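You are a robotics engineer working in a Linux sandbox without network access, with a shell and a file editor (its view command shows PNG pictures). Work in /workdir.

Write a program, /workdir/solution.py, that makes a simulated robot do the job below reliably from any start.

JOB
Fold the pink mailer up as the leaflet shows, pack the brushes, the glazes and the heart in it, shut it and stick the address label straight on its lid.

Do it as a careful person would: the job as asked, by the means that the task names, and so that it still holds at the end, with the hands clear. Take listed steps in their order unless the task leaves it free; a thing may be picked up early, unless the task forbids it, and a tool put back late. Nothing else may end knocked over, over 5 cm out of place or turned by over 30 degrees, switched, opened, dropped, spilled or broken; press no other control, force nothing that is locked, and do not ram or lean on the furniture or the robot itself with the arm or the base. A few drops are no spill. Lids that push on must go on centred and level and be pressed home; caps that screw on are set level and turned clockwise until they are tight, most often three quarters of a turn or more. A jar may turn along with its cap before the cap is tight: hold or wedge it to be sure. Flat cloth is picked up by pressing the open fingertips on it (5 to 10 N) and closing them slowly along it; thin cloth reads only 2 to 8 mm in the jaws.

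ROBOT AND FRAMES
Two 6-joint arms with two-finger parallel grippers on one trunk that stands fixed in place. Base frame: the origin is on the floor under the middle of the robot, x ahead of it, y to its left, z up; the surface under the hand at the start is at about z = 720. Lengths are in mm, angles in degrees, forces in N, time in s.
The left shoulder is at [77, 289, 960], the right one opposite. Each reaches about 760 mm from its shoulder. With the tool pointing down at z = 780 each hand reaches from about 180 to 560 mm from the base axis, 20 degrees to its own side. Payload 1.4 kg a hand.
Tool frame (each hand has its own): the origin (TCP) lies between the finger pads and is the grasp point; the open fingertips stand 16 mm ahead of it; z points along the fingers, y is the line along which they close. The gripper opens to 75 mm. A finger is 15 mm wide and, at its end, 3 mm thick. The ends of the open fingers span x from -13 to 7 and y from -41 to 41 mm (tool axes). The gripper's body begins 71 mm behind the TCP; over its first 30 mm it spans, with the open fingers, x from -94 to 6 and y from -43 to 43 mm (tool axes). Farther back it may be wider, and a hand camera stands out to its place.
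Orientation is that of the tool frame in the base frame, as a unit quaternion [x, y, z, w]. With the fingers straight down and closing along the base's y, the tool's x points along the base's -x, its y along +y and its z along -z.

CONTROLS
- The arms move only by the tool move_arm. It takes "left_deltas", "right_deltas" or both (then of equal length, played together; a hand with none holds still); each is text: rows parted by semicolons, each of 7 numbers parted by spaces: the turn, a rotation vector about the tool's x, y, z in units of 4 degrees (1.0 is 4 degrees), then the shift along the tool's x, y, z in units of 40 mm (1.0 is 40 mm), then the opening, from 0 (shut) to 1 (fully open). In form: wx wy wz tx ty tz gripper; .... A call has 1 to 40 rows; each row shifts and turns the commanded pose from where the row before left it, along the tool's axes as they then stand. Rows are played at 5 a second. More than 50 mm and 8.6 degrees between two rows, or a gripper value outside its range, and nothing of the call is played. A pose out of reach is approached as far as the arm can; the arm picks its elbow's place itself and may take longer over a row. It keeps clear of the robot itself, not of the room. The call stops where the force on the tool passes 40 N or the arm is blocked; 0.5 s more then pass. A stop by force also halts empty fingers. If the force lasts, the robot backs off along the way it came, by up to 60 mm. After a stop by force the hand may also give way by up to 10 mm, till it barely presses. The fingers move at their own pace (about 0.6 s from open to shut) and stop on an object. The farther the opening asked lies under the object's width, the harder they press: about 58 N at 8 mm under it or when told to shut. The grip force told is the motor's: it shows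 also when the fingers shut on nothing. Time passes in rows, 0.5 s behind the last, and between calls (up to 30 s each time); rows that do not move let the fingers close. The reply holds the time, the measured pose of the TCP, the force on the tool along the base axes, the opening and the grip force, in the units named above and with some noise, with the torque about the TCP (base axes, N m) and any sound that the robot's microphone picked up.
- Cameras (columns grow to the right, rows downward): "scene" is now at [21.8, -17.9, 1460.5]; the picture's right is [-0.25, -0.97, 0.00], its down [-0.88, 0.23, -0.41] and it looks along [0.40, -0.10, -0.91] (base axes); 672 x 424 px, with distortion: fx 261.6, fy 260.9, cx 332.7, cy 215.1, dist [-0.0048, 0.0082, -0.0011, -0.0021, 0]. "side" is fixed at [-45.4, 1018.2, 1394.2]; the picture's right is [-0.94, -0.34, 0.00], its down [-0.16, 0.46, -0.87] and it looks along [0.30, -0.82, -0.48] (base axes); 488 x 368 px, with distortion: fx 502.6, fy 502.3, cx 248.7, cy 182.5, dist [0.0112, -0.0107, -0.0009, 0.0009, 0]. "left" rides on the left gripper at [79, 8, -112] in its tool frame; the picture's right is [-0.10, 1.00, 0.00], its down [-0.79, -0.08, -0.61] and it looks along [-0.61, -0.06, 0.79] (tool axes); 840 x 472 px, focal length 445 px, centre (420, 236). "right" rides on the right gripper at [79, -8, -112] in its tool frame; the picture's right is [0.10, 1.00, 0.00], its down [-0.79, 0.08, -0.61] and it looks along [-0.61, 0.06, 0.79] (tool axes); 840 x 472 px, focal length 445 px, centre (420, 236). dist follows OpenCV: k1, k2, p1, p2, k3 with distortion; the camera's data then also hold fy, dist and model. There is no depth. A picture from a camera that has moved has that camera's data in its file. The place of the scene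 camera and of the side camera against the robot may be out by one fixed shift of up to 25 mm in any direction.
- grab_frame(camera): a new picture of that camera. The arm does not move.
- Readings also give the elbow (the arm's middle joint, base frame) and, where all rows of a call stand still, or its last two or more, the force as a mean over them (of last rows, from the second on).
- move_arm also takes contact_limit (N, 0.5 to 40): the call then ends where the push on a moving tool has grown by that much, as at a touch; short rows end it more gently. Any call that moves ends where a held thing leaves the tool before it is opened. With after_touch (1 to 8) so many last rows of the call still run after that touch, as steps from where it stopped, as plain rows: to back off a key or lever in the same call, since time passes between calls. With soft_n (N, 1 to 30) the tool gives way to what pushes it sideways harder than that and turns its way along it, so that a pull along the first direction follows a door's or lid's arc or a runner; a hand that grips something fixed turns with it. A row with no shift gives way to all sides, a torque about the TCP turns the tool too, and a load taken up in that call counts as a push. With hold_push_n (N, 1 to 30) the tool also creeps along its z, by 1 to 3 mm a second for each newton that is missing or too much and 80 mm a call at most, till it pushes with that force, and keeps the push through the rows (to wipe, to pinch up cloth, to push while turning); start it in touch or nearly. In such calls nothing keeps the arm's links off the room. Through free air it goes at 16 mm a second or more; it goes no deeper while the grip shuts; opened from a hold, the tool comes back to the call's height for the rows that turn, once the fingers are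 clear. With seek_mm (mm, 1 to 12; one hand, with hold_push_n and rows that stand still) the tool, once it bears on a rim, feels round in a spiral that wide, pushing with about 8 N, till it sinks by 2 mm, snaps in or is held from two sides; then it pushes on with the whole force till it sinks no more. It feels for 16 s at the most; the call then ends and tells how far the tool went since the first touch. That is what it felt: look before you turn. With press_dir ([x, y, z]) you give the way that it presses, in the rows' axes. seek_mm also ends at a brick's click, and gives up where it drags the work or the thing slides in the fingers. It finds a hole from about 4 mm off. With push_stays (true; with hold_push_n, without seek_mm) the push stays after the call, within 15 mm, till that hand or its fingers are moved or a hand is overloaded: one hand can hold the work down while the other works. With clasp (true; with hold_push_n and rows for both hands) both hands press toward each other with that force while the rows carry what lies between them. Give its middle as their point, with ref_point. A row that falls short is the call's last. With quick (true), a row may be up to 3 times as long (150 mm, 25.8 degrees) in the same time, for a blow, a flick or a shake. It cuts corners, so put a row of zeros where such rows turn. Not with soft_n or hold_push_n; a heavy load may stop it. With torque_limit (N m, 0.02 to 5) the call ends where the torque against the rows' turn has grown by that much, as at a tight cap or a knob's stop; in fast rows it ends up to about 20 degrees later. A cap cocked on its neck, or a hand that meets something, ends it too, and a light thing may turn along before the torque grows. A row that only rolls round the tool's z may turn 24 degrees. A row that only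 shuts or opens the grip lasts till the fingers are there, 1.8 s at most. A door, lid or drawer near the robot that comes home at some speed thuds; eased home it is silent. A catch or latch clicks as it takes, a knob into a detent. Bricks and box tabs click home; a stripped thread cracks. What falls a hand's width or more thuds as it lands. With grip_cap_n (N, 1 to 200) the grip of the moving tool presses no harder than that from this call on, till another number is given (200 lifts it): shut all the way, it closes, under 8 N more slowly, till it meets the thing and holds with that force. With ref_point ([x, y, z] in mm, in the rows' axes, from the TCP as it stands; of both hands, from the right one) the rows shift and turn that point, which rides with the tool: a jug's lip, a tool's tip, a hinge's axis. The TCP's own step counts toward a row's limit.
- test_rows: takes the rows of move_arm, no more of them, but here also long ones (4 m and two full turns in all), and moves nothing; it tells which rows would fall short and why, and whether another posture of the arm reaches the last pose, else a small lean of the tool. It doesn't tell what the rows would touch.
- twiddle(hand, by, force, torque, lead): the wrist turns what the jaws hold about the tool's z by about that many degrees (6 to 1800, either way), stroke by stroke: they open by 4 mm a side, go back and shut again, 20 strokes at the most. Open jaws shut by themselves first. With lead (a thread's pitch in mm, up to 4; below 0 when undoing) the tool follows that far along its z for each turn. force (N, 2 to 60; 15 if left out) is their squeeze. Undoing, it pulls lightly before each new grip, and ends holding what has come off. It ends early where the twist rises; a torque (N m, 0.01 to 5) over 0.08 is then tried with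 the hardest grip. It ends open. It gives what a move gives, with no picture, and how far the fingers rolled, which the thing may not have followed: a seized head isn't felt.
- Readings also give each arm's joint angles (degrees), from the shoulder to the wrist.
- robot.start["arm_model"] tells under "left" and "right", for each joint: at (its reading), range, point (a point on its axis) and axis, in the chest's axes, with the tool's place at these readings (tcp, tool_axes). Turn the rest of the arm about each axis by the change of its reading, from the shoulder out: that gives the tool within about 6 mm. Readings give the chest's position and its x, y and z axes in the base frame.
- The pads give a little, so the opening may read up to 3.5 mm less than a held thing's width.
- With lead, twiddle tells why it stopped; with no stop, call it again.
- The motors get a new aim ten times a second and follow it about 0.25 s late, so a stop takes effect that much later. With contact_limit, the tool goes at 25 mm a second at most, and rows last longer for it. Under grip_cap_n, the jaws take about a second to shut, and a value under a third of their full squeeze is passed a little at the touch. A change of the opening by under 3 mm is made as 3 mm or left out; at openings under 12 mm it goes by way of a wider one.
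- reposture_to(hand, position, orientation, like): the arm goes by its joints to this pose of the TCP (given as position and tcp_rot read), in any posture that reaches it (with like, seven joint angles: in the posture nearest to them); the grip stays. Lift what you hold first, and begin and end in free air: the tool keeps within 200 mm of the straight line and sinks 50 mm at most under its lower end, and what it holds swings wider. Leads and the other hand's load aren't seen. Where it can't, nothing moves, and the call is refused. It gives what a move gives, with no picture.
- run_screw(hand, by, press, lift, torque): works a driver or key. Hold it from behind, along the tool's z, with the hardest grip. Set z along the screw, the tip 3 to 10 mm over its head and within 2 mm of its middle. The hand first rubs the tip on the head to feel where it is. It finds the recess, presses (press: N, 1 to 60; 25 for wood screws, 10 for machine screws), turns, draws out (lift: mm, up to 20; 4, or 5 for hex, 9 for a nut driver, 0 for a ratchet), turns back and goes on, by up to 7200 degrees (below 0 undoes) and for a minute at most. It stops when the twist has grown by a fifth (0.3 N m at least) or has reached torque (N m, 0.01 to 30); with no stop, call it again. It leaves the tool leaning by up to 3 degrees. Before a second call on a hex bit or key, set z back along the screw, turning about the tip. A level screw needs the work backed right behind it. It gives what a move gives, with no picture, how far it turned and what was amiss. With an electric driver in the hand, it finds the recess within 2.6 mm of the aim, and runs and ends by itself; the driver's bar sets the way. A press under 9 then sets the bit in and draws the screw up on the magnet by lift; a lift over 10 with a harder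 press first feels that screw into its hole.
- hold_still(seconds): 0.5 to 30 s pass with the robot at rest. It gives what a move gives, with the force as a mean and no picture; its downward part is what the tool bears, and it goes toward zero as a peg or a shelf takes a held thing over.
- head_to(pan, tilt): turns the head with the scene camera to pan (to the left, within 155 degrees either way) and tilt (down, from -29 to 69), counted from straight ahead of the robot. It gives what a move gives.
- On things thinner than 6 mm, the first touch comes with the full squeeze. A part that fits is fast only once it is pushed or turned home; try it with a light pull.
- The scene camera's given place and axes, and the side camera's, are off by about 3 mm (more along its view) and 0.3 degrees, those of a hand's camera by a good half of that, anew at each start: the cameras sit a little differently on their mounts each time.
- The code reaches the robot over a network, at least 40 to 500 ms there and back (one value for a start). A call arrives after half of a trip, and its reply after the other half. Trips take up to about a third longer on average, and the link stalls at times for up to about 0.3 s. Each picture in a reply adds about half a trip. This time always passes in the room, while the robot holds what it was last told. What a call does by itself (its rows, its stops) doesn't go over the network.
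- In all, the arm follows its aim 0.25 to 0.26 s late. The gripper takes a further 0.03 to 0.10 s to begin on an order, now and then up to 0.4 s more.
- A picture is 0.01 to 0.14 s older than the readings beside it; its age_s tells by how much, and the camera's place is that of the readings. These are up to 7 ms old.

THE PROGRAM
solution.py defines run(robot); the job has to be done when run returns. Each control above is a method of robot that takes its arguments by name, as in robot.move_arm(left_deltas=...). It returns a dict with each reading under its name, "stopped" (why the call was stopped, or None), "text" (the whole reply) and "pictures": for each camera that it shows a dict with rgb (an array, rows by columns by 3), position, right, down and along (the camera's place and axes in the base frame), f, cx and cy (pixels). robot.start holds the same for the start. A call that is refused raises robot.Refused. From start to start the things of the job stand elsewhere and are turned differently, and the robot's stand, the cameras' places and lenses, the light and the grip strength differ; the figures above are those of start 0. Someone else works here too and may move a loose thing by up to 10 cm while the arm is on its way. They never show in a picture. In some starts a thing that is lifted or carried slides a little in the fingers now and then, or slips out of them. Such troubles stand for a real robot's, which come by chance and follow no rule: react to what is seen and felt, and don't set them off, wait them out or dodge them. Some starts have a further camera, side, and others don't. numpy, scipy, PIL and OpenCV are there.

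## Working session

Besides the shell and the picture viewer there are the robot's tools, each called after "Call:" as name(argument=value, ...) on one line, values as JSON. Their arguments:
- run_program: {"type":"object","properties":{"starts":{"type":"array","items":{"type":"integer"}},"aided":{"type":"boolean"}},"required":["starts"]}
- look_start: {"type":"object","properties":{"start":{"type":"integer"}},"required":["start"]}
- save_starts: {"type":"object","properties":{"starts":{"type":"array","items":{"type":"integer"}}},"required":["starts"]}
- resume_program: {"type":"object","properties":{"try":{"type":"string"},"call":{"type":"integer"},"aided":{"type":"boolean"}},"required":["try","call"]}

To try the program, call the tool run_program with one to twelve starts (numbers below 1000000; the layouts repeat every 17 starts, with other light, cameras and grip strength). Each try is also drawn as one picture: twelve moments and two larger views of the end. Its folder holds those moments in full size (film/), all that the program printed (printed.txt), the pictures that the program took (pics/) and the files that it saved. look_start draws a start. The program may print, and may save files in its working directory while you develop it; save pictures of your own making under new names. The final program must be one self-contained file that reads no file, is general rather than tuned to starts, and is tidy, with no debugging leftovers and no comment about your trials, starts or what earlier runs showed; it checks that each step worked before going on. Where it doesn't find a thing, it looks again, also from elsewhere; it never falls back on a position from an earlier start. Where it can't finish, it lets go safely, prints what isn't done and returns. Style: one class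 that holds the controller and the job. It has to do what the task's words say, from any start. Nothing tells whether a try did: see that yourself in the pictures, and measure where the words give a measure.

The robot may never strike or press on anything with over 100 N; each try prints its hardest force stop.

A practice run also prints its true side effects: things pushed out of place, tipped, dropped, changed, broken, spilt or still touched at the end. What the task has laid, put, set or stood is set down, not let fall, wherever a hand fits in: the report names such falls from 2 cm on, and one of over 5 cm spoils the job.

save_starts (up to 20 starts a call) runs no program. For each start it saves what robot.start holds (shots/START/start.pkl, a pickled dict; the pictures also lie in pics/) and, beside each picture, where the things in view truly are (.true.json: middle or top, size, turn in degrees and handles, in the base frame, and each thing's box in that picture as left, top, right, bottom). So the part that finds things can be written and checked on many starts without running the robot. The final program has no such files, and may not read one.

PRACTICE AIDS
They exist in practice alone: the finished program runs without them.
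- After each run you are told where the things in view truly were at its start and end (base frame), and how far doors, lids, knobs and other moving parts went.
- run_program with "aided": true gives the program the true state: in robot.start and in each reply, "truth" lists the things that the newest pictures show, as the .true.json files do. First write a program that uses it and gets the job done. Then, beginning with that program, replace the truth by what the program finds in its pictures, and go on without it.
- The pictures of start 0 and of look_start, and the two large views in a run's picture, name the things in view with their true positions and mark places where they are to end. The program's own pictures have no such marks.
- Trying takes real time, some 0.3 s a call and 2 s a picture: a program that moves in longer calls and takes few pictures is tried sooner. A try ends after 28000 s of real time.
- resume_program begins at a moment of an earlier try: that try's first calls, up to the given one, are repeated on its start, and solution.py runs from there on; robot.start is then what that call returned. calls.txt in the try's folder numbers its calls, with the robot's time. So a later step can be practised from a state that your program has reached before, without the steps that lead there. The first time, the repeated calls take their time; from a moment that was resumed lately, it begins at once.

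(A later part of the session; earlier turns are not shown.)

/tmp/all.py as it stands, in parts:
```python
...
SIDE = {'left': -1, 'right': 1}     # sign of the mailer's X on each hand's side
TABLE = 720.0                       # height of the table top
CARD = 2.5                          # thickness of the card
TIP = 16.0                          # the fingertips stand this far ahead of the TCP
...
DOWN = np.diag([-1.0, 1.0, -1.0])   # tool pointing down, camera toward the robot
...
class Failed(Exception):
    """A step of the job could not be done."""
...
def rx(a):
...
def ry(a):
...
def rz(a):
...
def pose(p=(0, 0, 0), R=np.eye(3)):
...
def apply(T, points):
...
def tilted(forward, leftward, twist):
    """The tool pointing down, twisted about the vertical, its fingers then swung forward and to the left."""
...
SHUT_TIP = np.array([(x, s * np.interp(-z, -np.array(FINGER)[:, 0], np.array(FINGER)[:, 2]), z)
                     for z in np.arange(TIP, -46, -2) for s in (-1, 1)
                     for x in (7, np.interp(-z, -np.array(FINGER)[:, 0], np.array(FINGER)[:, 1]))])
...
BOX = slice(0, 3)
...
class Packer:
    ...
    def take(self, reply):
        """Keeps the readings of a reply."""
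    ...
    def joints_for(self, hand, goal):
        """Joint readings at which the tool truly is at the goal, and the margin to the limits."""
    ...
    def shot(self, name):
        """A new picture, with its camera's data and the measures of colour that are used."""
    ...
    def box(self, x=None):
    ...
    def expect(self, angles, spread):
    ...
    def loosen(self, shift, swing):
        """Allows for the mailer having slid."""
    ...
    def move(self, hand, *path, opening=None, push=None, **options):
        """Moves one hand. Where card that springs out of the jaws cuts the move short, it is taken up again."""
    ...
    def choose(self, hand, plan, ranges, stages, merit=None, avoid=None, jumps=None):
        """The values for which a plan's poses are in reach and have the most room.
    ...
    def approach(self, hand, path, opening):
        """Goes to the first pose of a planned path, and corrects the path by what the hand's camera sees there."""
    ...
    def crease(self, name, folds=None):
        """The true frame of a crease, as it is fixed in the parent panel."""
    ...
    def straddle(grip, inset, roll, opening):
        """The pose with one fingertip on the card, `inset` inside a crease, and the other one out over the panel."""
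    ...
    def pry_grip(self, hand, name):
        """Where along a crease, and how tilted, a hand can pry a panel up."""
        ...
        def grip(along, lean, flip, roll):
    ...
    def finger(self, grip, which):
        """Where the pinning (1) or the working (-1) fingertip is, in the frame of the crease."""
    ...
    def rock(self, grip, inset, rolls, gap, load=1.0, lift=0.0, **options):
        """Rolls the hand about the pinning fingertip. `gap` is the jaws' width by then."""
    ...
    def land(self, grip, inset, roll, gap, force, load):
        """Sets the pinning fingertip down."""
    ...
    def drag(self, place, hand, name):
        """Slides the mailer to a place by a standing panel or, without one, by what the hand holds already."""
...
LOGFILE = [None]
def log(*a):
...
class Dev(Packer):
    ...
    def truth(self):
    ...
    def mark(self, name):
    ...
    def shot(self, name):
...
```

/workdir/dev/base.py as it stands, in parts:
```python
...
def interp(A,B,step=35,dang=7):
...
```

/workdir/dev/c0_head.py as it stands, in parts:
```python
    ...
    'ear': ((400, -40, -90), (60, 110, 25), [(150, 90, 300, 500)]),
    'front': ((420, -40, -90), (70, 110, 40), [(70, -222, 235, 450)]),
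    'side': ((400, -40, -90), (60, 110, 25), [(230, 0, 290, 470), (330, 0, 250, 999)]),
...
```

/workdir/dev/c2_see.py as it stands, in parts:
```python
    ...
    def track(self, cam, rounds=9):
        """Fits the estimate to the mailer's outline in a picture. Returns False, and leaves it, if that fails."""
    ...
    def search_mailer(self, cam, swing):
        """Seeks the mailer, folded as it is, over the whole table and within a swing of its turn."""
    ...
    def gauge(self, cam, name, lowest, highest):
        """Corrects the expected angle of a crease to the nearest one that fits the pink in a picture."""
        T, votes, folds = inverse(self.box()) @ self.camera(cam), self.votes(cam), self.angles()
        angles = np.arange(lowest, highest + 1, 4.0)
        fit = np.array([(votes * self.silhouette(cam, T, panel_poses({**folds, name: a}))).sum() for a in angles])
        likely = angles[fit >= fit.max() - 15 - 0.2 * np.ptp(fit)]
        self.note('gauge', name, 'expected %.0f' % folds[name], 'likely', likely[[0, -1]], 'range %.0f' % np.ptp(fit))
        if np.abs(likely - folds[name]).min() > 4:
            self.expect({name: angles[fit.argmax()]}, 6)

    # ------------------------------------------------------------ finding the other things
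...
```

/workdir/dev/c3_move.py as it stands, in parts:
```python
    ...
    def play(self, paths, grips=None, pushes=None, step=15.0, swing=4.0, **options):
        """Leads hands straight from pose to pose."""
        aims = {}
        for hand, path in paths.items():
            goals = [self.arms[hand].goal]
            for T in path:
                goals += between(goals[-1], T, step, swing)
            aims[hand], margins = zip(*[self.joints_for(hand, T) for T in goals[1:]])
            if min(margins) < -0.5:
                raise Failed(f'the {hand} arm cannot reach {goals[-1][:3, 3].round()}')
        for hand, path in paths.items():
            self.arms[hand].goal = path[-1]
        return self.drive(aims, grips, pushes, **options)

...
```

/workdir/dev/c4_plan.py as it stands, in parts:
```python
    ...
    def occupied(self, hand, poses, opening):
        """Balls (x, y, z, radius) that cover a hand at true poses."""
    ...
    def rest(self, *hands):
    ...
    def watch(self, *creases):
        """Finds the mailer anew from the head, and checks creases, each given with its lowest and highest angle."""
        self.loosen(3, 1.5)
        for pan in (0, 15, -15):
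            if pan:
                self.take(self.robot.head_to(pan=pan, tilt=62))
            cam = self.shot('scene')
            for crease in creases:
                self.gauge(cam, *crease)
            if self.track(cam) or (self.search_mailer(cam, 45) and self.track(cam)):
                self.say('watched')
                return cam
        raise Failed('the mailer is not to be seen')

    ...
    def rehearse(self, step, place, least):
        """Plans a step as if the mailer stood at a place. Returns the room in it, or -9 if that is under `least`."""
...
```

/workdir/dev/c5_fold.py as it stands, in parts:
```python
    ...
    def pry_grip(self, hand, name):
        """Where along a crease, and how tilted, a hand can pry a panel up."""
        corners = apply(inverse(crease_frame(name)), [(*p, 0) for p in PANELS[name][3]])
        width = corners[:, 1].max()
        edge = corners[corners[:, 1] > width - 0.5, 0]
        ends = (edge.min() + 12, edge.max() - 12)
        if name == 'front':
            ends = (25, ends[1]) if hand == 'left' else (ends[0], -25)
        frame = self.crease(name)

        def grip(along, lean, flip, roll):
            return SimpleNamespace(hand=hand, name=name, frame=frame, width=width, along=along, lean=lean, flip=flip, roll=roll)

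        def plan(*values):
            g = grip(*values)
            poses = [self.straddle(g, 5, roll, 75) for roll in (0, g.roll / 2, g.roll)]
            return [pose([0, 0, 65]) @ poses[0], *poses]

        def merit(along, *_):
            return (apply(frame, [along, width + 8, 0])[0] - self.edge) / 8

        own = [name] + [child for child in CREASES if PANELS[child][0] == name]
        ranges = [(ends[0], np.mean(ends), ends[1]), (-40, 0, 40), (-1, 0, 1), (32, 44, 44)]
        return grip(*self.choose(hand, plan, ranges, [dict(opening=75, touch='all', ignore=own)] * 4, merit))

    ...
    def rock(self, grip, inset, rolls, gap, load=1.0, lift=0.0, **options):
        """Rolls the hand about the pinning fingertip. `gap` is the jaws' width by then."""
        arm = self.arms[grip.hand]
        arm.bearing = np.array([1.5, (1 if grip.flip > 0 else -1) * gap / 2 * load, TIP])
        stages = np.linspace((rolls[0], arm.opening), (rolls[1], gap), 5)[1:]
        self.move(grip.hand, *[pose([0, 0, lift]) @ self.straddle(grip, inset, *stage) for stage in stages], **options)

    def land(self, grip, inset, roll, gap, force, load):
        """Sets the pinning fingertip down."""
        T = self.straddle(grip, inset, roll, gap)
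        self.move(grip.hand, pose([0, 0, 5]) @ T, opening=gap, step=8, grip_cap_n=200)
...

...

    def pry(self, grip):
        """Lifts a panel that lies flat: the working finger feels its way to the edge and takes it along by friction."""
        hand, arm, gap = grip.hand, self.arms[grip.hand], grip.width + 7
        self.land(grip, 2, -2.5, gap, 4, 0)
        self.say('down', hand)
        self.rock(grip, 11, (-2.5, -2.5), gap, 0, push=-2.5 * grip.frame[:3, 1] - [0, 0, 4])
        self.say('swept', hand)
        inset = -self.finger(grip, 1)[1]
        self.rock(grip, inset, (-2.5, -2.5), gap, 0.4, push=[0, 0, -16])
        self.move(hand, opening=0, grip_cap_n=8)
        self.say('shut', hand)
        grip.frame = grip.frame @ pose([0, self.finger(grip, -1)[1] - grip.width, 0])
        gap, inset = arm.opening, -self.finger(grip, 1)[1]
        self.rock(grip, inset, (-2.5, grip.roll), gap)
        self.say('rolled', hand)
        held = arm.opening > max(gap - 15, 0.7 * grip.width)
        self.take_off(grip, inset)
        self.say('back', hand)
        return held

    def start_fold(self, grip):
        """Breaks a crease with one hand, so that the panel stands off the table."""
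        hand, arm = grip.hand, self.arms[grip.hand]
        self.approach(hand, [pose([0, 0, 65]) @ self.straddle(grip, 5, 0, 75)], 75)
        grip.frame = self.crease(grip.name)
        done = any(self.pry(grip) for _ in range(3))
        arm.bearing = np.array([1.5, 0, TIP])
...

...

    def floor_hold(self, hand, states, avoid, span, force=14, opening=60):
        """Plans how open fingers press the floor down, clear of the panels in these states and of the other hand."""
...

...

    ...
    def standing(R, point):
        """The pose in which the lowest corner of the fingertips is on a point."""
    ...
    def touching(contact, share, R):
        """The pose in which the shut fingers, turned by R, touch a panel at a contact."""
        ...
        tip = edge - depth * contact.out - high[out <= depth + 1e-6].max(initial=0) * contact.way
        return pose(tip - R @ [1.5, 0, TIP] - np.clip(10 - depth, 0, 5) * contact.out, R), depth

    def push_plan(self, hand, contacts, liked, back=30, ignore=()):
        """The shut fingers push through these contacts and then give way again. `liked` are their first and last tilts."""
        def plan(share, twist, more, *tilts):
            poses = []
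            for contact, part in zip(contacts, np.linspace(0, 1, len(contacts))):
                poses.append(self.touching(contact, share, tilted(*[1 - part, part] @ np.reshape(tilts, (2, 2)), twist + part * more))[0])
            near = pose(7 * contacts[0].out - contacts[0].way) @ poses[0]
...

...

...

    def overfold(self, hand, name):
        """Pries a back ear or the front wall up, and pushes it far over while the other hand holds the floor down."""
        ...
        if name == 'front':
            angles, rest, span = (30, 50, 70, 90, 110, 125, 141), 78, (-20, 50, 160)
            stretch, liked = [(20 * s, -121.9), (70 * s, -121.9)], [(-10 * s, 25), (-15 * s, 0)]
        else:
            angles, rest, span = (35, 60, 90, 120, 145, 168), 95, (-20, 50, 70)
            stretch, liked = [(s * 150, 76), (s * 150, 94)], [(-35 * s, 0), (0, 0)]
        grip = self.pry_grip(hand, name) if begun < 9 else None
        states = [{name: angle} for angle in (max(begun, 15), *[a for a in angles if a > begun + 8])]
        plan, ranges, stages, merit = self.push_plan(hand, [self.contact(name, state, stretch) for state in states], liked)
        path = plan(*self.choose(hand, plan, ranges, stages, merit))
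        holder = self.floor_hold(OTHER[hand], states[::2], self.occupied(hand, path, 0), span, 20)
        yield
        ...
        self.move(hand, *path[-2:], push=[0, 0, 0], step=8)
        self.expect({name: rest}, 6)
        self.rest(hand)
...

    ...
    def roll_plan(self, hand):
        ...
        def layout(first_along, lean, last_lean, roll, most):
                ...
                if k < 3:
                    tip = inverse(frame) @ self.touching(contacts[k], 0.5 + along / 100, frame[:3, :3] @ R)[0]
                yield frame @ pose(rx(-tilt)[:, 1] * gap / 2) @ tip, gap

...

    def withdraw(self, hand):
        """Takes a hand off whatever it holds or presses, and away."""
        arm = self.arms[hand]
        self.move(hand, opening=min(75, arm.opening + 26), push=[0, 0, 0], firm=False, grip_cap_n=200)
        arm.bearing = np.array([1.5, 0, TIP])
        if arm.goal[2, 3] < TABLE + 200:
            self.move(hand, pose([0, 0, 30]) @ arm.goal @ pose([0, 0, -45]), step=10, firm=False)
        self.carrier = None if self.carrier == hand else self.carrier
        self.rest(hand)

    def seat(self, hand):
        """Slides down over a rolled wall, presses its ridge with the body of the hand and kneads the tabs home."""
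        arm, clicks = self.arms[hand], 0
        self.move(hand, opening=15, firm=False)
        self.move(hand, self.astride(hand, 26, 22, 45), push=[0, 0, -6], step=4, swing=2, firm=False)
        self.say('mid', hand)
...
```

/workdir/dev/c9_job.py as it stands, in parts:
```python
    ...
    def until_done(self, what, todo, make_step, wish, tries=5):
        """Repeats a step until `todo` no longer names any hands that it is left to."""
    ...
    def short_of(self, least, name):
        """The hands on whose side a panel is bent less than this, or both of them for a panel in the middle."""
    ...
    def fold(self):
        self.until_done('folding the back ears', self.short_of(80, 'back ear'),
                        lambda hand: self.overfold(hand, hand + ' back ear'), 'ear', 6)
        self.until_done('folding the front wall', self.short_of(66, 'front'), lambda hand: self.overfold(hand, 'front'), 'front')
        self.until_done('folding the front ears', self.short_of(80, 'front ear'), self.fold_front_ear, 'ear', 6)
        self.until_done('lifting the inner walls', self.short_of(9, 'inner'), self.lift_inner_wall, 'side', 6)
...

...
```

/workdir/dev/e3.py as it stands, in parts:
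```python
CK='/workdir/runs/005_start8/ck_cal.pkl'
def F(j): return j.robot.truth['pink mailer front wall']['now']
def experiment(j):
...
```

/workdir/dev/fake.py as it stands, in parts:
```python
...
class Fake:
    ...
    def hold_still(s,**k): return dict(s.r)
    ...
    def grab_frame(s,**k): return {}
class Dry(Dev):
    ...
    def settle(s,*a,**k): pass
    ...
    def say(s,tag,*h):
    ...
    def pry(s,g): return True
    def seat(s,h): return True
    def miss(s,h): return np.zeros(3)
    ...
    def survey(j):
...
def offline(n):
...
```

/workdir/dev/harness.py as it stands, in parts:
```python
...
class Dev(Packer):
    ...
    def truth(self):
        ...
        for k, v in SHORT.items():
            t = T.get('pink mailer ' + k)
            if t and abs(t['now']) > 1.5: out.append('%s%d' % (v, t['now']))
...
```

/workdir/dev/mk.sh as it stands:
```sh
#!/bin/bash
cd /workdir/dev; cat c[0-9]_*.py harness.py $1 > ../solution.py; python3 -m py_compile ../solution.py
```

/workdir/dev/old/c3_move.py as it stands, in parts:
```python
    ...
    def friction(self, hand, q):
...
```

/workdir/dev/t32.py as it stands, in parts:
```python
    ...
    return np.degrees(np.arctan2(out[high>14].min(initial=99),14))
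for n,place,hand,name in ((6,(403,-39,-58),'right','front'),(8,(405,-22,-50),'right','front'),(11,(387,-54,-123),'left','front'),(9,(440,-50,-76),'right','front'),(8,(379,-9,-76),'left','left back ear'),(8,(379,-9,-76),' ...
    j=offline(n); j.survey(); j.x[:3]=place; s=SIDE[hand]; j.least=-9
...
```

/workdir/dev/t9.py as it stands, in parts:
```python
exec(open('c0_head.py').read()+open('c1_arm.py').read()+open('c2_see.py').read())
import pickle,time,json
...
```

```bash
cd /workdir/dev && cat > e52.py <<'EOF'
CK='/workdir/runs/054_start25/ck_folding_the_back_ears.pkl'
def trial(j,grip,tag,gap=70,press=16,cap=8,load=0.4,slow=0,sweep=9,pics=False):
    hand,arm=grip.hand,j.arms[grip.hand]
    j.approach(hand,[pose([0,0,65])@j.straddle(grip,5,0,75)],75); grip.frame=j.crease('front'); out=[tag]
    def rec(t):
        m=j.robot.truth['pink mailer']; out.append('%s A%s B%s o%.1f F%.0f'%(t,j.finger(grip,1)[1:],j.finger(grip,-1)[1:],arm.opening,j.robot.truth['pink mailer front wall']['now']))
        if pics: j.shot(hand)
    j.land(grip,gap-68,-2.5,gap,4,0); rec('dn')
    j.rock(grip,gap-68+sweep,(-2.5,-2.5),gap,0,push=-2.5*grip.frame[:3,1]-[0,0,4]); rec('sw')
    inset=-j.finger(grip,1)[1]
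    j.rock(grip,inset,(-2.5,-2.5),gap,load,push=[0,0,-press]); rec('pr')
    j.move(hand,opening=0,grip_cap_n=cap); rec('sh')
    gap,inset=arm.opening,-j.finger(grip,1)[1]
    if slow:
        j.rock(grip,inset,(-2.5,2),gap,swing=0.35); rec('sl'); j.rock(grip,inset,(2,12),gap,swing=2)
    else: j.rock(grip,inset,(-2.5,12),gap)
    rec('ro'); log(' | '.join(out).replace('  ',' '))
    j.move(hand,opening=75,push=[0,0,0],grip_cap_n=200); arm.bearing=np.array([1.5,0,TIP]); j.move(hand,pose([0,0,30])@arm.goal); j.loosen(4,1)
def experiment(j):
    j.planned=j.box(); place=np.array([391.8,-29.4,-50.4]); d=j.drag(place,'right','right back ear'); next(d); next(d,None); j.mark('dragged')
    g=j.pry_grip('right','front'); log(g.along,g.lean,g.flip,g.roll)
    for tag,k in (('base',dict(pics=True)),('slow',dict(slow=1,pics=True)),('load1',dict(load=1,slow=1)),('g75',dict(gap=75,slow=1)),('cap12',dict(gap=75,slow=1,cap=12,press=24))):
        j.planned=j.box(); g.frame=j.crease('front'); trial(j,g,tag,**k)
EOF
bash mk.sh e52.py
```

```text
(no output)
```

Call:
resume_program(try="054_start25", call=96, aided=true)

```text
start 25: the program ran to its end; ended at 396 s after 93 calls; force stops 0; side effects: none; picture: runs/055_start25/film.png
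truly, at the start (base frame, mm): pink mailer middle [375.0, -1.0, 721.0], turned -76.0 degrees; brushes middle [533.0, 399.0, 738.0], turned -58.0 degrees; pink mailer inside top [379.0, 0.0, 723.0], turned -76.0 degrees; glazes middle [471.0, 357.0, 739.0], turned -53.0 degrees; heart middle [419.0, 298.0, 738.0], turned -62.0 degrees; address label middle [413.0, -312.0, 795.0], turned -116.0 degrees; label feeder middle [453.0, -332.0, 757.0], turned -116.0 degrees; pink mailer left inner wall middle [326.0, 192.0, 721.0], turned to 0.0 degrees (shut 90.0, open 0.0); pink mailer left wall top middle [334.0, 159.0, 721.0], turned to -0.0 degrees (shut 90.0, open 0.0); pink mailer left outer wall middle [343.0, 125.0, 721.0], turned to -0.0 degrees (shut 90.0, open 0.0); pink mailer left back ear middle [432.0, 139.0, 721.0], turned to 0.0 degrees (shut 90.0, open 0.0); pink mailer left front ear middle [259.0, 94.0, 721.0], turned to -0.0 degrees (shut 90.0, open 0.0); goods board middle [471.0, 357.0, 725.0], turned -56.0 degrees; pink mailer left lid wing middle [523.0, 151.0, 721.0], turned to 0.0 degrees (shut 90.0, open 0.0); pink mailer right inner wall middle [425.0, -194.0, 721.0], turned to 0.0 degrees (shut 90.0, open 0.0); pink mailer back wall middle [463.0, 22.0, 721.0], turned to -0.0 degrees (shut 90.0, open 0.0)
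truly, at the end (base frame, mm): pink mailer middle [414.0, -19.0, 721.0], turned -47.0 degrees; brushes middle [533.0, 399.0, 738.0], turned -58.0 degrees; pink mailer inside top [417.0, -16.0, 723.0], turned -47.0 degrees; glazes middle [471.0, 357.0, 739.0], turned -53.0 degrees; heart middle [419.0, 298.0, 738.0], turned -62.0 degrees; address label middle [413.0, -312.0, 795.0], turned -116.0 degrees; pink mailer right front ear middle [430.0, -168.0, 722.0], turned to 0.0 degrees (shut 90.0, open 0.0); pink mailer front wall middle [348.0, -80.0, 722.0], turned to 0.6 degrees (shut 90.0, open 0.0); pink mailer right outer wall middle [502.0, -115.0, 722.0], turned to 0.0 degrees (shut 90.0, open 0.0); pink mailer right wall top middle [526.0, -140.0, 722.0], turned to -0.0 degrees (shut 90.0, open 0.0); pink mailer right inner wall middle [549.0, -166.0, 722.0], turned to -0.0 degrees (shut 90.0, open 0.0); pink mailer right back ear middle [541.0, -25.0, 747.0], turned to 99.0 degrees (shut 90.0, open 0.0); pink mailer back wall middle [481.0, 43.0, 721.0], turned to -0.0 degrees (shut 90.0, open 0.0); pink mailer left front ear middle [267.0, 10.0, 722.0], turned to 0.0 degrees (shut 90.0, open 0.0); label feeder middle [453.0, -332.0, 757.0], turned -116.0 degrees; pink mailer left outer wall middle [326.0, 77.0, 722.0], turned to 0.1 degrees (shut 90.0, open 0.0)
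truly, parts that move: pink mailer left inner wall turns from 90 (shut) to 0 (open) degrees: 0 at the start, 0 to 0 on the way, 0 at the end; pink mailer left wall top turns from 90 (shut) to 0 (open) degrees: -0 at the start, -0 to -0 on the way, -0 at the end; pink mailer left outer wall turns from 90 (shut) to 0 (open) degrees: -0 at the start, -0 to 0.1 on the way, 0.1 at the end; pink mailer left back ear turns from 90 (shut) to 0 (open) degrees: 0 at the start, 0 to 172 on the way, 99.6 at the end; pink mailer left front ear turns from 90 (shut) to 0 (open) degrees: -0 at the start, -0 to -0 on the way, 0 at the end; pink mailer left lid wing turns from 90 (shut) to 0 (open) degrees: 0 at the start, 0 to 0.1 on the way, 0.1 at the end; pink mailer right inner wall turns from 90 (shut) to 0 (open) degrees: 0 at the start, 0 to 0 on the way, -0 at the end; pink mailer back wall turns from 90 (shut) to 0 (open) degrees: -0 at the start, -0.2 to 0.3 on the way, -0 at the end
```

```bash
cd /workdir && R=$(ls -d runs/* | tail -1); grep -v "track" $R/log.txt | tail -n 8 | cut -c1-330; ls $R/pics | tail -n 22 | tr '\n' ' '
```

```text
#110 t258 watched | box[390, -30, 722] y-51 t0 lbe99 rbe99 | off [ 1.6 -0.2  0.3]  
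MARK dragged call 110 time 258 cpu 2
-71.79799950261997 23.032616420630987 -0.05507749585719697 32.0
base | dn A[-6.7 6.5] B[62.8 2.5] o69.6 F0 | sw A[-11.6  5.2] B[58.1 2.2] o69.8 F0 | pr A[-10.  3.8] B[59.7 1.5] o69.8 F0 | sh A[-8.  3.7] B[59.2 1.7] o67.2 F0 | ro A[-8.7 4.1] B[55.4 17.4] o65.5 F0
slow | dn A[-3.7 5.6] B[65.8 2.4] o69.6 F0 | sw A[-12.7  5.4] B[56.9 2.3] o69.6 F0 | pr A[-10.8  3.6] B[58.5 1.6] o69.4 F0 | sh A[-10.3  3.7] B[58.  1.7] o68.4 F0 | sl A[-9.5 3.8] B[58.8 5.8] o68.4 F4 | ro A[-11.7  4.2] B[54.6 17.8] o67.7 F15
load1 | dn A[-3.5 5.7] B[66.3 2.7] o69.8 F0 | sw A[-13.3  5.4] B[56.7 2.4] o70.1 F0 | pr A[-10.6  3.5] B[59.  1.8] o69.6 F0 | sh A[-10.1  3.6] B[58.1 1.9] o68.2 F0 | sl A[-10.5  3.6] B[57.7 5.9] o68.2 F4 | ro A[-12.2  4.1] B[54.1 17.5] o67.7 F15
g75 | dn A[-5.5 5.5] B[69.  2.5] o74.6 F0 | sw A[-16.3  5.6] B[58.5 2.5] o74.9 F0 | pr A[-14.1  3.5] B[60.4 1.6] o74.6 F0 | sh A[-12.5  3.7] B[57.5 1.7] o70.1 F0 | sl A[-11.7  3.7] B[58.  6.7] o69.8 F4 | ro A[-13.4  4. ] B[54.6 18.1] o69.4 F16
cap12 | dn A[-9.4 6.3] B[65.4 2.7] o74.9 F0 | sw A[-17.1  5.3] B[57.7 2.3] o74.9 F0 | pr A[-11.4  2.1] B[63.5 0.8] o74.9 F0 | sh A[-11.6  1.9] B[62.1 0.6] o73.7 F0 | sl A[-10.9  2.4] B[62.4 5.5] o73.4 F4 | ro A[-14.5  3. ] B[56.7 17.5] o72.7 F16
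153_right.json 153_right.png 158_right.json 158_right.png 163_right.json 163_right.png 165_right.json 165_right.png 167_right.json 167_right.png 170_right.json 170_right.png 172_right.json 172_right.png 174_right.json 174_right.png 178_right.json 178_right.png 194_right.json 194_right.png 209_right.json 209_right.png 
```

```bash
cd /workdir/dev && python3 - <<'EOF'
p='c5_fold.py'; s=open(p).read()
def rep(a,b):
    global s
    assert s.count(a)==1,(s.count(a),a); s=s.replace(a,b)
rep('''        """Rolls the hand about the pinning fingertip. `gap` is the jaws' width by then."""
        arm = self.arms[grip.hand]
        arm.bearing = np.array([1.5, (1 if grip.flip > 0 else -1) * gap / 2 * load, TIP])
        stages = np.linspace((rolls[0], arm.opening), (rolls[1], gap), 5)[1:]
        self.move(grip.hand, *[pose([0, 0, lift]) @ self.straddle(grip, inset, *stage) for stage in stages], **options)
''','''        """Rolls the hand about the pinning fingertip. `load` is how far toward that finger the push bears."""
        self.arms[grip.hand].bearing = np.array([1.5, (1 if grip.flip > 0 else -1) * gap / 2 * load, TIP])
        path = [pose([0, 0, lift]) @ self.straddle(grip, inset, roll, gap) for roll in np.linspace(*rolls, 5)[1:]]
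        self.move(grip.hand, *path, **options)
''')
i=s.index('    def land(self'); k=s.index('    def start_fold')
s=s[:i]+'''    def pry(self, grip):
        """Lifts a panel that lies flat: the working finger feels its way to the edge and takes it along by friction."""
        hand, arm, gap = grip.hand, self.arms[grip.hand], min(grip.width + 10, 75)
        inset = gap - grip.width - 5
        T = self.straddle(grip, inset, -2.5, gap)
        self.move(hand, pose([0, 0, 5]) @ T, opening=gap, step=8, grip_cap_n=200)
        self.settle(hand, tries=2)
        self.move(hand, T, step=3)
        self.rock(grip, inset, (-2.5, -2.5), gap, 0, push=[0, 0, -4])
        self.rock(grip, inset + 9, (-2.5, -2.5), gap, 0, push=-2.5 * grip.frame[:3, 1] - [0, 0, 4])
        self.rock(grip, -self.finger(grip, 1)[1], (-2.5, -2.5), gap, 0.4, push=[0, 0, -16])
        self.move(hand, opening=0, grip_cap_n=8)
        self.say('shut', hand)
        grip.frame = grip.frame @ pose([0, self.finger(grip, -1)[1] - grip.width, 0])
        gap, inset, roll = arm.opening, -self.finger(grip, 1)[1], -2.5
        for further, pace in ((2, 0.35), (22, 2), (grip.roll, 4)):
            self.rock(grip, inset, (roll, further), gap, swing=pace)
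            roll, held = further, arm.opening > gap - 3 - 0.3 * further
            self.say('rolled', hand)
            if not held:
                break
        self.rock(grip, inset, (roll, roll), 75, opening=75, push=[0, 0, 0])
        self.rock(grip, inset, (roll, 2), 75, lift=7)
        return held

'''+s[k:]
rep('''        return pose(tip - R @ [1.5, 0, TIP] - np.clip(10 - depth, 0, 5) * contact.out, R), depth
''','''        return pose(tip - R @ [1.5, 0, TIP] - np.clip(10 - depth, 0, 5) * contact.out, R)

    @staticmethod
    def steepness(contact, R):
        """The angle at which the side of the shut fingers, turned by R, runs under the edge of a panel."""
        p = (SHUT_TIP - [1.5, 0, TIP]) @ R.T
        return np.degrees(np.arctan2((p @ contact.out)[p @ contact.way > 14].min(initial=99), 14))
''')
i=s.index('    def push_plan'); k=s.index('    def overfold')
s=s[:i]+'''    def push_path(self, hand, contacts, liked, lean):
        """The shut fingers push through these contacts and then give way again.

        `liked` are their first and last tilts. They must `lean` under a low panel, or its edge would lock on them.
        """
        angles = [contact.state[contact.name] for contact in contacts]
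        parts = np.interp(angles, (55, angles[-1]), (0, 1))

        def turns(twist, more, *tilts):
            return [tilted(*[1 - part, part] @ np.reshape(tilts, (2, 2)), twist + part * more) for part in parts]

        def plan(share, *values):
            poses = [self.touching(contact, share, R) for contact, R in zip(contacts, turns(*values))]
            near = pose(7 * contacts[0].out - contacts[0].way) @ poses[0]
            off = pose(-30 * contacts[-1].way) @ poses[-1]
            return [near @ pose([0, 0, -35]), near, *poses, off, off @ pose([0, 0, -35])]

        def merit(_, *values):
            return min([1 + (self.steepness(contact, R) - min(angle + lean, 50 + lean)) / 18
                        for contact, R, angle in zip(contacts, turns(*values), angles) if angle < 100], default=1)

        ranges = [(0, 0.5, 1), (-200, 30 * SIDE[hand], 200), (-90, 0, 90)]
        ranges += [(-65, v, 65) for x, y in liked for v in self.box()[:2, :2] @ [x, y]]
        stages = [dict(opening=0, touch='card', folds=c.state, ignore=[c.name]) for c in (*contacts[:1] * 2, *contacts, *contacts[-1:] * 2)]
        return plan(*self.choose(hand, plan, ranges, stages, merit))

'''+s[k:]
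rep('''            angles, rest, span = (30, 50, 70, 90, 110, 125, 141), 78, (-20, 50, 160)''','''            angles, rest, span, lean = (30, 50, 70, 90, 110, 125, 141), 78, (-20, 50, 160), 28''')
rep('''[(-10 * s, 25), (-15 * s, 0)]''','''[(-25 * s, 32), (-15 * s, 0)]''')
rep('''            angles, rest, span = (35, 60, 90, 120, 145, 168), 95, (-20, 50, 70)''','''            angles, rest, span, lean = (35, 60, 90, 120, 145, 168), 95, (-20, 50, 70), 12''')
rep('''        plan, ranges, stages, merit = self.push_plan(hand, [self.contact(name, state, stretch) for state in states], liked)
        path = plan(*self.choose(hand, plan, ranges, stages, merit))
''','''        path = self.push_path(hand, [self.contact(name, state, stretch) for state in states], liked, lean)
''')
rep("self.touching(contacts[k], 0.5 + along / 100, frame[:3, :3] @ R)[0]","self.touching(contacts[k], 0.5 + along / 100, frame[:3, :3] @ R)")
open(p,'w').write(s)
EOF
cat > t33.py <<'EOF'
exec(open('fake.py').read())
LOGFILE[0]=open('/dev/null','w')
j=offline(8); j.survey(); j.things={}; j.least=-9; j.expect({'left back ear':95,'right back ear':95},1)
hand=sys.argv[1]; s=SIDE[hand]
angles=(15,30,50,70,90,110,125,141); stretch, liked = [(20 * s, -121.9), (70 * s, -121.9)], [(-25 * s, 32), (-15 * s, 0)]
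for yaw in (-90,-90+s*20,-90+s*40,-90+s*60):
    row=[]
    for x in (360,400,440,480):
        for y in (-40+s*80,-40,-40-s*80):
            j.x[:3]=x,y,yaw; j.room=9; j.pry_grip(hand,'front'); r=j.room; j.room=9
            j.push_path(hand,[j.contact('front',{'front':a},stretch) for a in angles],liked,28); row.append('%4.1f/%4.1f'%(min(r,1),min(j.room,1)))
        row.append('|')
    print(yaw,' '.join(row),flush=True)
EOF
(python3 t33.py right > /tmp/a.txt & python3 t33.py left > /tmp/b.txt; wait); echo "x=360|400|440|480; y: right 40,-40,-120 / left -120,-40,40"; cat /tmp/a.txt /tmp/b.txt
```

```text
x=360|400|440|480; y: right 40,-40,-120 / left -120,-40,40
-90  1.0/-1.2  1.0/-1.4  1.0/-1.2 |  1.0/-0.6  1.0/-0.5  1.0/-0.5 |  1.0/-0.0  1.0/-0.0  1.0/-0.0 |  1.0/ 0.4  1.0/ 0.5  1.0/ 0.5 |
-70  1.0/-0.7  1.0/-0.6  1.0/-0.7 |  1.0/-0.1  1.0/-0.1  1.0/-0.1 | -0.0/ 0.2  0.3/ 0.2  0.8/ 0.4 | -2.5/ 0.7 -1.3/ 0.5 -0.2/ 0.7 |
-50 -0.3/ 0.3  1.0/ 0.4  1.0/ 0.3 | -1.5/ 0.6  1.0/ 0.6  1.0/ 0.7 | -2.9/ 0.9  0.3/ 1.0  1.0/ 1.0 | -3.8/ 1.0 -0.6/ 1.0  1.0/ 1.0 |
-30  1.0/ 0.9  1.0/ 0.7  1.0/ 0.9 |  0.5/ 1.0  1.0/ 1.0  1.0/ 1.0 | -0.0/ 1.0  1.0/ 1.0  1.0/ 1.0 | -1.3/ 1.0  1.0/ 1.0  1.0/ 1.0 |
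-90  1.0/-1.2  1.0/-1.2  1.0/-1.2 |  1.0/-0.5  1.0/-0.6  1.0/-0.5 |  1.0/-0.0  1.0/-0.0  1.0/-0.0 |  1.0/ 0.5  1.0/ 0.5  1.0/ 0.5 |
-110  1.0/-0.7  1.0/-0.4  1.0/-0.6 |  1.0/ 0.0  1.0/-0.1  1.0/-0.0 | -0.0/ 0.3  0.8/ 0.5  1.0/ 0.4 | -1.3/ 0.6 -0.6/ 0.6 -0.0/ 0.6 |Traceback (most recent call last):
  File "/workdir/dev/t33.py", line 10, in <module>
    j.x[:3]=x,y,yaw; j.room=9; j.pry_grip(hand,'front'); r=j.room; j.room=9
                               ~~~~~~~~~~^^^^^^^^^^^^^^
  File "/tmp/all.py", line 1192, in pry_grip
    return grip(*self.choose(hand, plan, ranges, [dict(opening=75, touch='all', ignore=own)] * 4, merit))
                 ~~~~~~~~~~~^^^^^^^^^^^^^^^^^^^^^^^^^^^^^^^^^^^^^^^^^^^^^^^^^^^^^^^^^^^^^^^^^^^^^^^^^^^^
  File "/tmp/all.py", line 950, in choose
    raise Failed(f'there is no room for the {hand} hand')
Failed: there is no room for the left hand
```

```bash
cd /workdir/dev && python3 - <<'EOF'
p='c5_fold.py'; s=open(p).read()
def rep(a,b):
    global s
    assert s.count(a)==1,(s.count(a),a); s=s.replace(a,b)
i=s.index('    def pry(self'); k=s.index('    def floor_hold')
s=s[:i]+'''    def land(self, grip, inset, roll, gap):
        """Sets the pinning fingertip down lightly."""
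        T = self.straddle(grip, inset, roll, gap)
        self.move(grip.hand, pose([0, 0, 5]) @ T, opening=gap, step=8, grip_cap_n=200)
        self.settle(grip.hand, tries=2)
        self.move(grip.hand, T, step=3)
        self.rock(grip, inset, (roll, roll), gap, 0, push=[0, 0, -4])

    def tip_up(self, grip, roll):
        """Rolls the hand, so that the working finger takes the edge along by friction. Returns whether it did."""
        arm = self.arms[grip.hand]
        gap, inset = arm.opening, -self.finger(grip, 1)[1]
        for further, pace in ((2, 0.35), (22, 2), (grip.roll, 4)):
            self.rock(grip, inset, (roll, further), gap, swing=pace)
            roll, held = further, arm.opening > gap - 3 - 0.3 * further
            self.say('rolled', grip.hand)
            if not held:
                break
        else:
            self.take(self.robot.hold_still(seconds=1.5))
        self.rock(grip, inset, (roll, roll), 75, opening=75, push=[0, 0, 0])
        self.rock(grip, inset, (roll, 2), 75, lift=7)
        self.say('back', grip.hand)
        return held

    def pry(self, grip):
        """Lifts a panel that lies flat; the working finger feels its way to the edge first."""
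        gap = min(grip.width + 10, 75)
        inset = gap - grip.width - 5
        self.land(grip, inset, -2.5, gap)
        self.rock(grip, inset + 9, (-2.5, -2.5), gap, 0, push=-2.5 * grip.frame[:3, 1] - [0, 0, 4])
        self.rock(grip, -self.finger(grip, 1)[1], (-2.5, -2.5), gap, 0.4, push=[0, 0, -16])
        self.move(grip.hand, opening=0, grip_cap_n=8)
        self.say('shut', grip.hand)
        grip.frame = grip.frame @ pose([0, self.finger(grip, -1)[1] - grip.width, 0])
        return self.tip_up(grip, -2.5)

    def heave(self, grip):
        """Closes the jaws on a slanting panel. Returns True if it slides up; if it sticks, it is tipped up further."""
        arm = self.arms[grip.hand]
        self.land(grip, 8, 0, 75)
        self.rock(grip, 8, (0, 0), 75, push=[0, 0, -16])
        self.rock(grip, 8, (0, 0), 54, opening=44, ramp=True, step=2, grip_cap_n=10)
        self.move(grip.hand)
        self.say('heave', grip.hand)
        if arm.opening > 50:
            self.rock(grip, -self.finger(grip, 1)[1], (0, 0), arm.opening, opening=0, grip_cap_n=8)
            self.tip_up(grip, 0)
            return False
        self.rock(grip, 8, (0, 4), 10, opening=10, ramp=True, step=2, grip_cap_n=20)
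        self.take(self.robot.hold_still(seconds=2))
        self.say('upright', grip.hand)
        self.rock(grip, 8, (4, 2), 75, opening=75, ramp=True, step=4, firm=False)
        self.rock(grip, 8, (2, 2), 75, lift=7, push=[0, 0, 0])
        return True

    def start_fold(self, grip, steep=False):
        """Breaks a crease with one hand, so that the panel stands off the table, a little or steeply."""
        hand, arm, angle = grip.hand, self.arms[grip.hand], self.angles()[grip.name]
        self.approach(hand, [pose([0, 0, 65]) @ self.straddle(grip, 5, 0, 75)], 75)
        grip.frame = self.crease(grip.name)
        if angle < 9:
            angle = 18 if any(self.pry(grip) for _ in range(3)) else 4
        if steep and angle > 9:
            angle = 48 if any(self.heave(grip) for _ in range(4)) else 25
        arm.bearing = np.array([1.5, 0, TIP])
        self.move(hand, pose([0, 0, 60]) @ arm.goal, step=10, grip_cap_n=200)
        self.loosen(4, 1.5)
        self.expect({grip.name: angle}, 4)
        self.say('pried', hand)
        if angle < 9:
            raise Failed(f'the {grip.name} does not come off the table')

    def lift_inner_wall(self, hand):
        grip = self.pry_grip(hand, hand + ' inner')
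        yield
        self.start_fold(grip)
        self.rest(hand)

    def raise_front(self, hand):
        grip = self.pry_grip(hand, 'front')
        yield
        self.start_fold(grip, steep=True)
        self.rest(hand)
        self.watch(('front', 0, 90))

    def overfold_front(self, hand):
        """Takes the front wall deep between the jaws and bends it inward as far as it goes."""
        frame = self.crease('front')

        def plan(along, lean, flip):
            T = self.standing(ry(lean) @ DOWN @ rz(180 * (flip > 0)), np.array([along, 0, 9]))
            aside = pose([0, 33, 0]) @ T
            return [frame @ pose([0, 0, 60]) @ aside, frame @ aside, *[frame @ pose(R=rx(a)) @ T for a in (0, 24, 49, 24, -10)]]

        stages = [dict(opening=75)] + [dict(opening=75, touch='card')]
        stages += [dict(opening=CARD, touch='card', folds={'front': 90 + a}, ignore=['front']) for a in (0, 24, 49, 24, -10)]
        path = plan(*self.choose(hand, plan, [(-65, -30 * SIDE[hand], 65), (-40, 0, 40), (-1, 0, 1)], stages))
        yield
        path = self.approach(hand, path, 75)
        self.move(hand, path[1], step=8)
        self.settle(hand, tries=2)
        self.move(hand, path[2], opening=8, ramp=True, step=3)
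        self.move(hand, opening=0)
        self.say('pinched', hand)
        if not 0.6 < self.arms[hand].opening < 6:
            raise Failed('the fingers missed the front wall')
        self.move(hand, *path[3:5], push=[0, 0, -6], swing=3)
        self.take(self.robot.hold_still(seconds=4))
        self.say('over', hand)
        self.move(hand, *path[5:], push=[0, 0, 0])
        self.move(hand, opening=30, firm=False)
        self.move(hand, pose([0, 0, 70]) @ path[-1], step=10, firm=False)
        self.expect({'front': 77}, 4)
        self.rest(hand)
        self.watch(('front', 0, 110))

'''+s[k:]
i=s.index('    def overfold(self'); k=s.index("        grip = self.pry_grip(hand, name) if begun < 9")
s=s[:i]+'''    def fold_back_ear(self, hand):
        """Pries a back ear up, and pushes it far over while the other hand holds the floor down."""
        s, name = SIDE[hand], hand + ' back ear'
        begun, stretch = self.angles()[name], [(s * 150, 76), (s * 150, 94)]
'''+s[k:]
rep("*[a for a in angles if a > begun + 8])]\n        path = self.push_path(hand, [self.contact(name, state, stretch) for state in states], liked, lean)",
    "*[a for a in (35, 60, 90, 120, 145, 168) if a > begun + 8])]\n        path = self.push_path(hand, [self.contact(name, state, stretch) for state in states], [(-35 * s, 0), (0, 0)], 12)")
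rep("self.occupied(hand, path, 0), span, 20)","self.occupied(hand, path, 0), (-20, 50, 70), 20)")
rep("self.expect({name: rest}, 6)","self.expect({name: 97}, 4)")
rep("(max(begun, 15), *[a","(max(begun, 18), *[a")
rep('''        if name == 'front':
            ends = (25, ends[1]) if hand == 'left' else (ends[0], -25)
''','''        if name == 'front':
            ends = (25, ends[1]) if hand == 'left' else (ends[0], -25)
''')
rep("(-1, 0, 1), (32, 44, 44)]","(-1, 0, 1), (38 if name == 'front' else 32, 44, 44)]")
i=s.index('    def withdraw'); k=s.index('    def seat')
s=s[:i]+'''    def withdraw(self, hand):
        """Takes a hand off whatever it holds or presses, and away. Goods are set down first."""
        arm = self.arms[hand]
        if len(arm.cargo) and arm.opening > 15:
            depth = apply(arm.goal, [0, 0, TIP])[2] - TABLE
            self.move(hand, pose([0, 0, -depth]) @ arm.goal, step=5, firm=False, contact_limit=8)
        self.move(hand, opening=min(75, arm.opening + 26), push=[0, 0, 0], firm=False, grip_cap_n=200)
        arm.bearing, arm.cargo = np.array([1.5, 0, TIP]), np.zeros((0, 4))
        if arm.goal[2, 3] < TABLE + 200:
            ways = [pose([0, 0, up]) @ arm.goal @ pose([0, 0, -back]) for up, back in ((30, 45), (50, 20), (65, 0), (0, 60))]
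            self.move(hand, max(ways, key=lambda T: min(self.joints_for(hand, T)[1], 2)), step=10, firm=False)
        self.carrier = None if self.carrier == hand else self.carrier
        self.rest(hand)

'''+s[k:]
open(p,'w').write(s)

p='c3_move.py'; s=open(p).read()
rep('''            if min(margins) < -0.5:
                raise Failed(f'the {hand} arm cannot reach {goals[-1][:3, 3].round()}')
''','''            if min(margins) < -6:
                raise Failed(f'the {hand} arm cannot reach {goals[-1][:3, 3].round()}')
            aims[hand] = np.clip(aims[hand], *(self.arms[hand].limits + [1.5, -1.5]).T)
''')
open(p,'w').write(s)

p='c4_plan.py'; s=open(p).read()
rep('''            for crease in creases:
                self.gauge(cam, *crease)
            if self.track(cam) or (self.search_mailer(cam, 45) and self.track(cam)):
                self.say('watched')
                return cam
''','''            before = self.x.copy(), self.P.copy()
            found = self.track(cam) or (self.search_mailer(cam, 45) and self.track(cam))
            changed = {name: angle for name, *span in creases if (angle := self.gauge(cam, name, *span)) is not None}
            if changed:
                self.x, self.P = np.r_[self.x[BOX], before[0][BOX.stop:]], before[1]
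                self.loosen(5, 2)
                self.expect(changed, 6)
                found = self.track(cam)
            if found:
                self.say('watched')
                return cam
''')
open(p,'w').write(s)

p='c2_see.py'; s=open(p).read()
rep('''"""Corrects the expected angle of a crease to the nearest one that fits the pink in a picture."""''','''"""The angle of a crease that fits the pink in a picture, or None if the expected one does."""''')
rep('''        if np.abs(likely - folds[name]).min() > 4:
            self.expect({name: angles[fit.argmax()]}, 6)
''','''        return angles[fit.argmax()] if np.abs(likely - folds[name]).min() > 4 else None
''')
open(p,'w').write(s)

p='c9_job.py'; s=open(p).read()
rep('''self.short_of(80, 'back ear'),
                        lambda hand: self.overfold(hand, hand + ' back ear'), 'ear', 6)
        self.until_done('folding the front wall', self.short_of(66, 'front'), lambda hand: self.overfold(hand, 'front'), 'front')
''','''self.short_of(80, 'back ear'), self.fold_back_ear, 'ear', 6)
        self.until_done('raising the front wall', self.short_of(38, 'front'), self.raise_front, 'front')
        self.until_done('folding the front wall', self.short_of(66, 'front'), self.overfold_front, 'front')
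''')
open(p,'w').write(s)
EOF
cat > t33.py <<'EOF'
exec(open('fake.py').read())
LOGFILE[0]=open('/dev/null','w')
j=offline(8); j.survey(); j.things={}; j.expect({'left back ear':95,'right back ear':95},1)
hand=sys.argv[1]; s=SIDE[hand]
for yaw in (-90-s*30,-90-s*15,-90,-90+s*20):
    row=[]
    for x in (300,340,380,420,460):
        for y in (-40+s*100,-40,-40-s*100):
            j.x[:3]=x,y,yaw; j.expect({'front':0},1); a=j.rehearse(j.raise_front(hand),j.x[:3].copy(),0); j.expect({'front':48},1); b=j.rehearse(j.overfold_front(hand),j.x[:3].copy(),0)
            row.append('%d/%d'%(np.clip(a*10,0,9),np.clip(b*10,0,9)))
        row.append('|')
    print('%4d'%yaw,' '.join(row),flush=True)
EOF
(python3 t33.py right > /tmp/a.txt 2>&1 & python3 t33.py left > /tmp/b.txt 2>&1; wait); echo "x=300|340|380|420|460; y: right 60,-40,-140 / left -140,-40,60"; cat /tmp/a.txt /tmp/b.txt; grep -v "  track\|  seek\|  found\|ERR\|-9.00" ../runs/054_start25/log.txt | awk "/MARK lifting/{p=1} p{print} /TROUBLE walls/{if(p) exit}" | cut -c1-150 | sed 's/  */ /g' | grep -v knead
```

```text
x=300|340|380|420|460; y: right 60,-40,-140 / left -140,-40,60
-120 0/0 0/0 0/0 | 2/3 7/7 9/7 | 9/9 9/9 9/9 | 9/9 9/9 9/9 | 9/9 9/9 9/9 |
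-105 0/0 0/0 0/0 | 1/5 2/6 5/5 | 9/9 9/9 9/9 | 9/9 9/9 9/9 | 9/7 9/9 9/3 |
 -90 0/0 0/0 0/0 | 3/3 3/3 3/3 | 9/9 9/8 9/3 | 9/0 9/0 9/0 | 9/0 9/0 6/0 |
 -70 6/0 6/0 6/0 | 9/0 9/0 9/0 | 0/0 5/0 8/0 | 0/0 0/0 1/0 | 0/0 0/0 0/0 |
 -60 0/0 0/0 0/0 | 0/3 7/7 9/8 | 9/9 9/9 9/9 | 9/9 9/9 9/9 | 9/9 9/9 9/9 |
 -75 0/0 0/0 0/0 | 0/6 2/6 4/6 | 9/9 9/9 9/9 | 9/9 9/9 9/9 | 9/5 9/9 9/9 |
 -90 0/0 0/0 0/0 | 3/3 3/3 3/3 | 9/7 9/9 9/9 | 9/0 9/6 9/5 | 9/0 9/0 9/0 |
-110 0/0 6/0 6/0 | 9/0 9/0 9/2 | 0/0 9/0 9/0 | 0/0 0/0 4/0 | 0/0 0/0 0/0 |
MARK lifting_the_inner_walls call 276 time 683 cpu 102
 rehearsed back left [360.4 0.1 -77.1] 0.55 False
 rehearsed back right [377.6 -14.8 -92.2] 0.73 True
#282 t713 pinched r miss[ 0.1 -1.3 -1.7] F[0 1 3] o2 | rbe99
#287 t718 dragged r miss[-0.4 -1.7 -1.7] F[ 0 -1 0] o2 | box[375, -13, 722] y-93 t0 F77
#291 t726 watched | box[375, -13, 722] y-93 t0 F77 lfe92 lbe99 rfe92 rbe99 li16 ri12 | off [0.4 0.6 0.6] 
#296 t739 holds l miss[-4.4 -3.1 -0.8] F[ 0 0 11] o60 | 
#300 t744 pinched r miss[0. 1.4 0.2] F[ 1 -2 1] o2 | rbe92
#301 t748 raised r miss[2. 3.9 1.1] F[0 1 3] o2 | box[375, -13, 721] y-93 t0
#310 t765 pinched r miss[-0.6 0.9 0.9] F[0 0 2] o2 | box[374, -13, 721] y-93 t0 B24 rbe91
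#311 t769 raised r miss[1.4 3.5 2.2] F[ 0 -1 7] o2 | rbe92
#312 t770 down r miss[2.4 1.4 0.5] F[ 0 -1 14] o2 | box[374, -13, 722] y-93 t0
 gauge back expected 89 likely [92. 96.] range 2969
#316 t778 watched | box[374, -13, 722] y-93 t0 F77 B91 lfe92 lbe99 rfe92 rbe92 li16 ri12 | off [0.9 0.9 0.3] 
#316 t778 STEP back | box[374, -13, 722] y-93 t0 F77 B91 lfe92 lbe99 rfe92 rbe92 li16 ri12 | off [0.9 0.9 0.3] 
 rehearsed roll left [374.9 -12.1 -92.7] 0.61 False
#321 t805 roll 0 l miss[-3.7 1. 0.3] F[-5 1 0] o0 | box[375, -13, 722] y-93 t0 B92 li15
#322 t808 roll 1 l miss[-0.3 -0.6 -1.4] F[-3 2 -1] o0 | box[374, -13, 722] y-92 t0 lo12 lt8 li33
#323 t809 roll 2 l miss[ 0.5 -2.1 -1.1] F[-2 2 -1] o40 | box[374, -13, 722] y-93 t0 lo40 lt11 li37
#324 t811 roll 3 l miss[-24.5 17.7 -2.9] F[-11 0 2] o70 | box[383, -21, 723] y-97 t1 lo46 lt10 li36
#325 t814 roll 4 l miss[-40.8 29.7 -1.3] F[-14 2 2] o59 | box[389, -40, 721] y-101 t0 lo44 lt12 li40
#326 t815 roll 5 l miss[-5.5 8.1 5.8] F[-1 1 0] o49 | box[390, -42, 721] y-101 t0 rbe91 lo52 li88
#327 t817 roll 6 l miss[-0.8 12.6 12.3] F[-2 0 3] o35 | lfe101 lo59 lt11 li102
#328 t819 roll 7 l miss[-0.5 22. 22. ] F[-4 -1 6] o21 | lfe104 li103
#329 t820 roll 8 l miss[3.9 6.7 6.4] F[-1 -1 2] o0 | lfe94 lo22 lt9 li131
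#330 t822 squeezed l miss[4. 6.7 6.4] F[-2 -1 2] o0 | li132
 TROUBLE walls the tabs of the left wall do not click fold_walls:1990 perform:1138 roll:1569
```

```bash
cd /workdir && python3 - <<'EOF'
p='dev/c0_head.py'; s=open(p).read()
s=s.replace("'front': ((420, -40, -90), (70, 110, 40), [(70, -222, 235, 450)]),","'front': ((395, -40, -90), (50, 110, 30), [(40, -122, 262, 470)]),")
open(p,'w').write(s)
EOF
cat > solution.py <<'EOF'
def run(robot):
    for c in ('scene','left','right','side'):
        try: robot.grab_frame(camera=c)
        except Exception as e: print(e)
EOF
```

```text
(no output)
```

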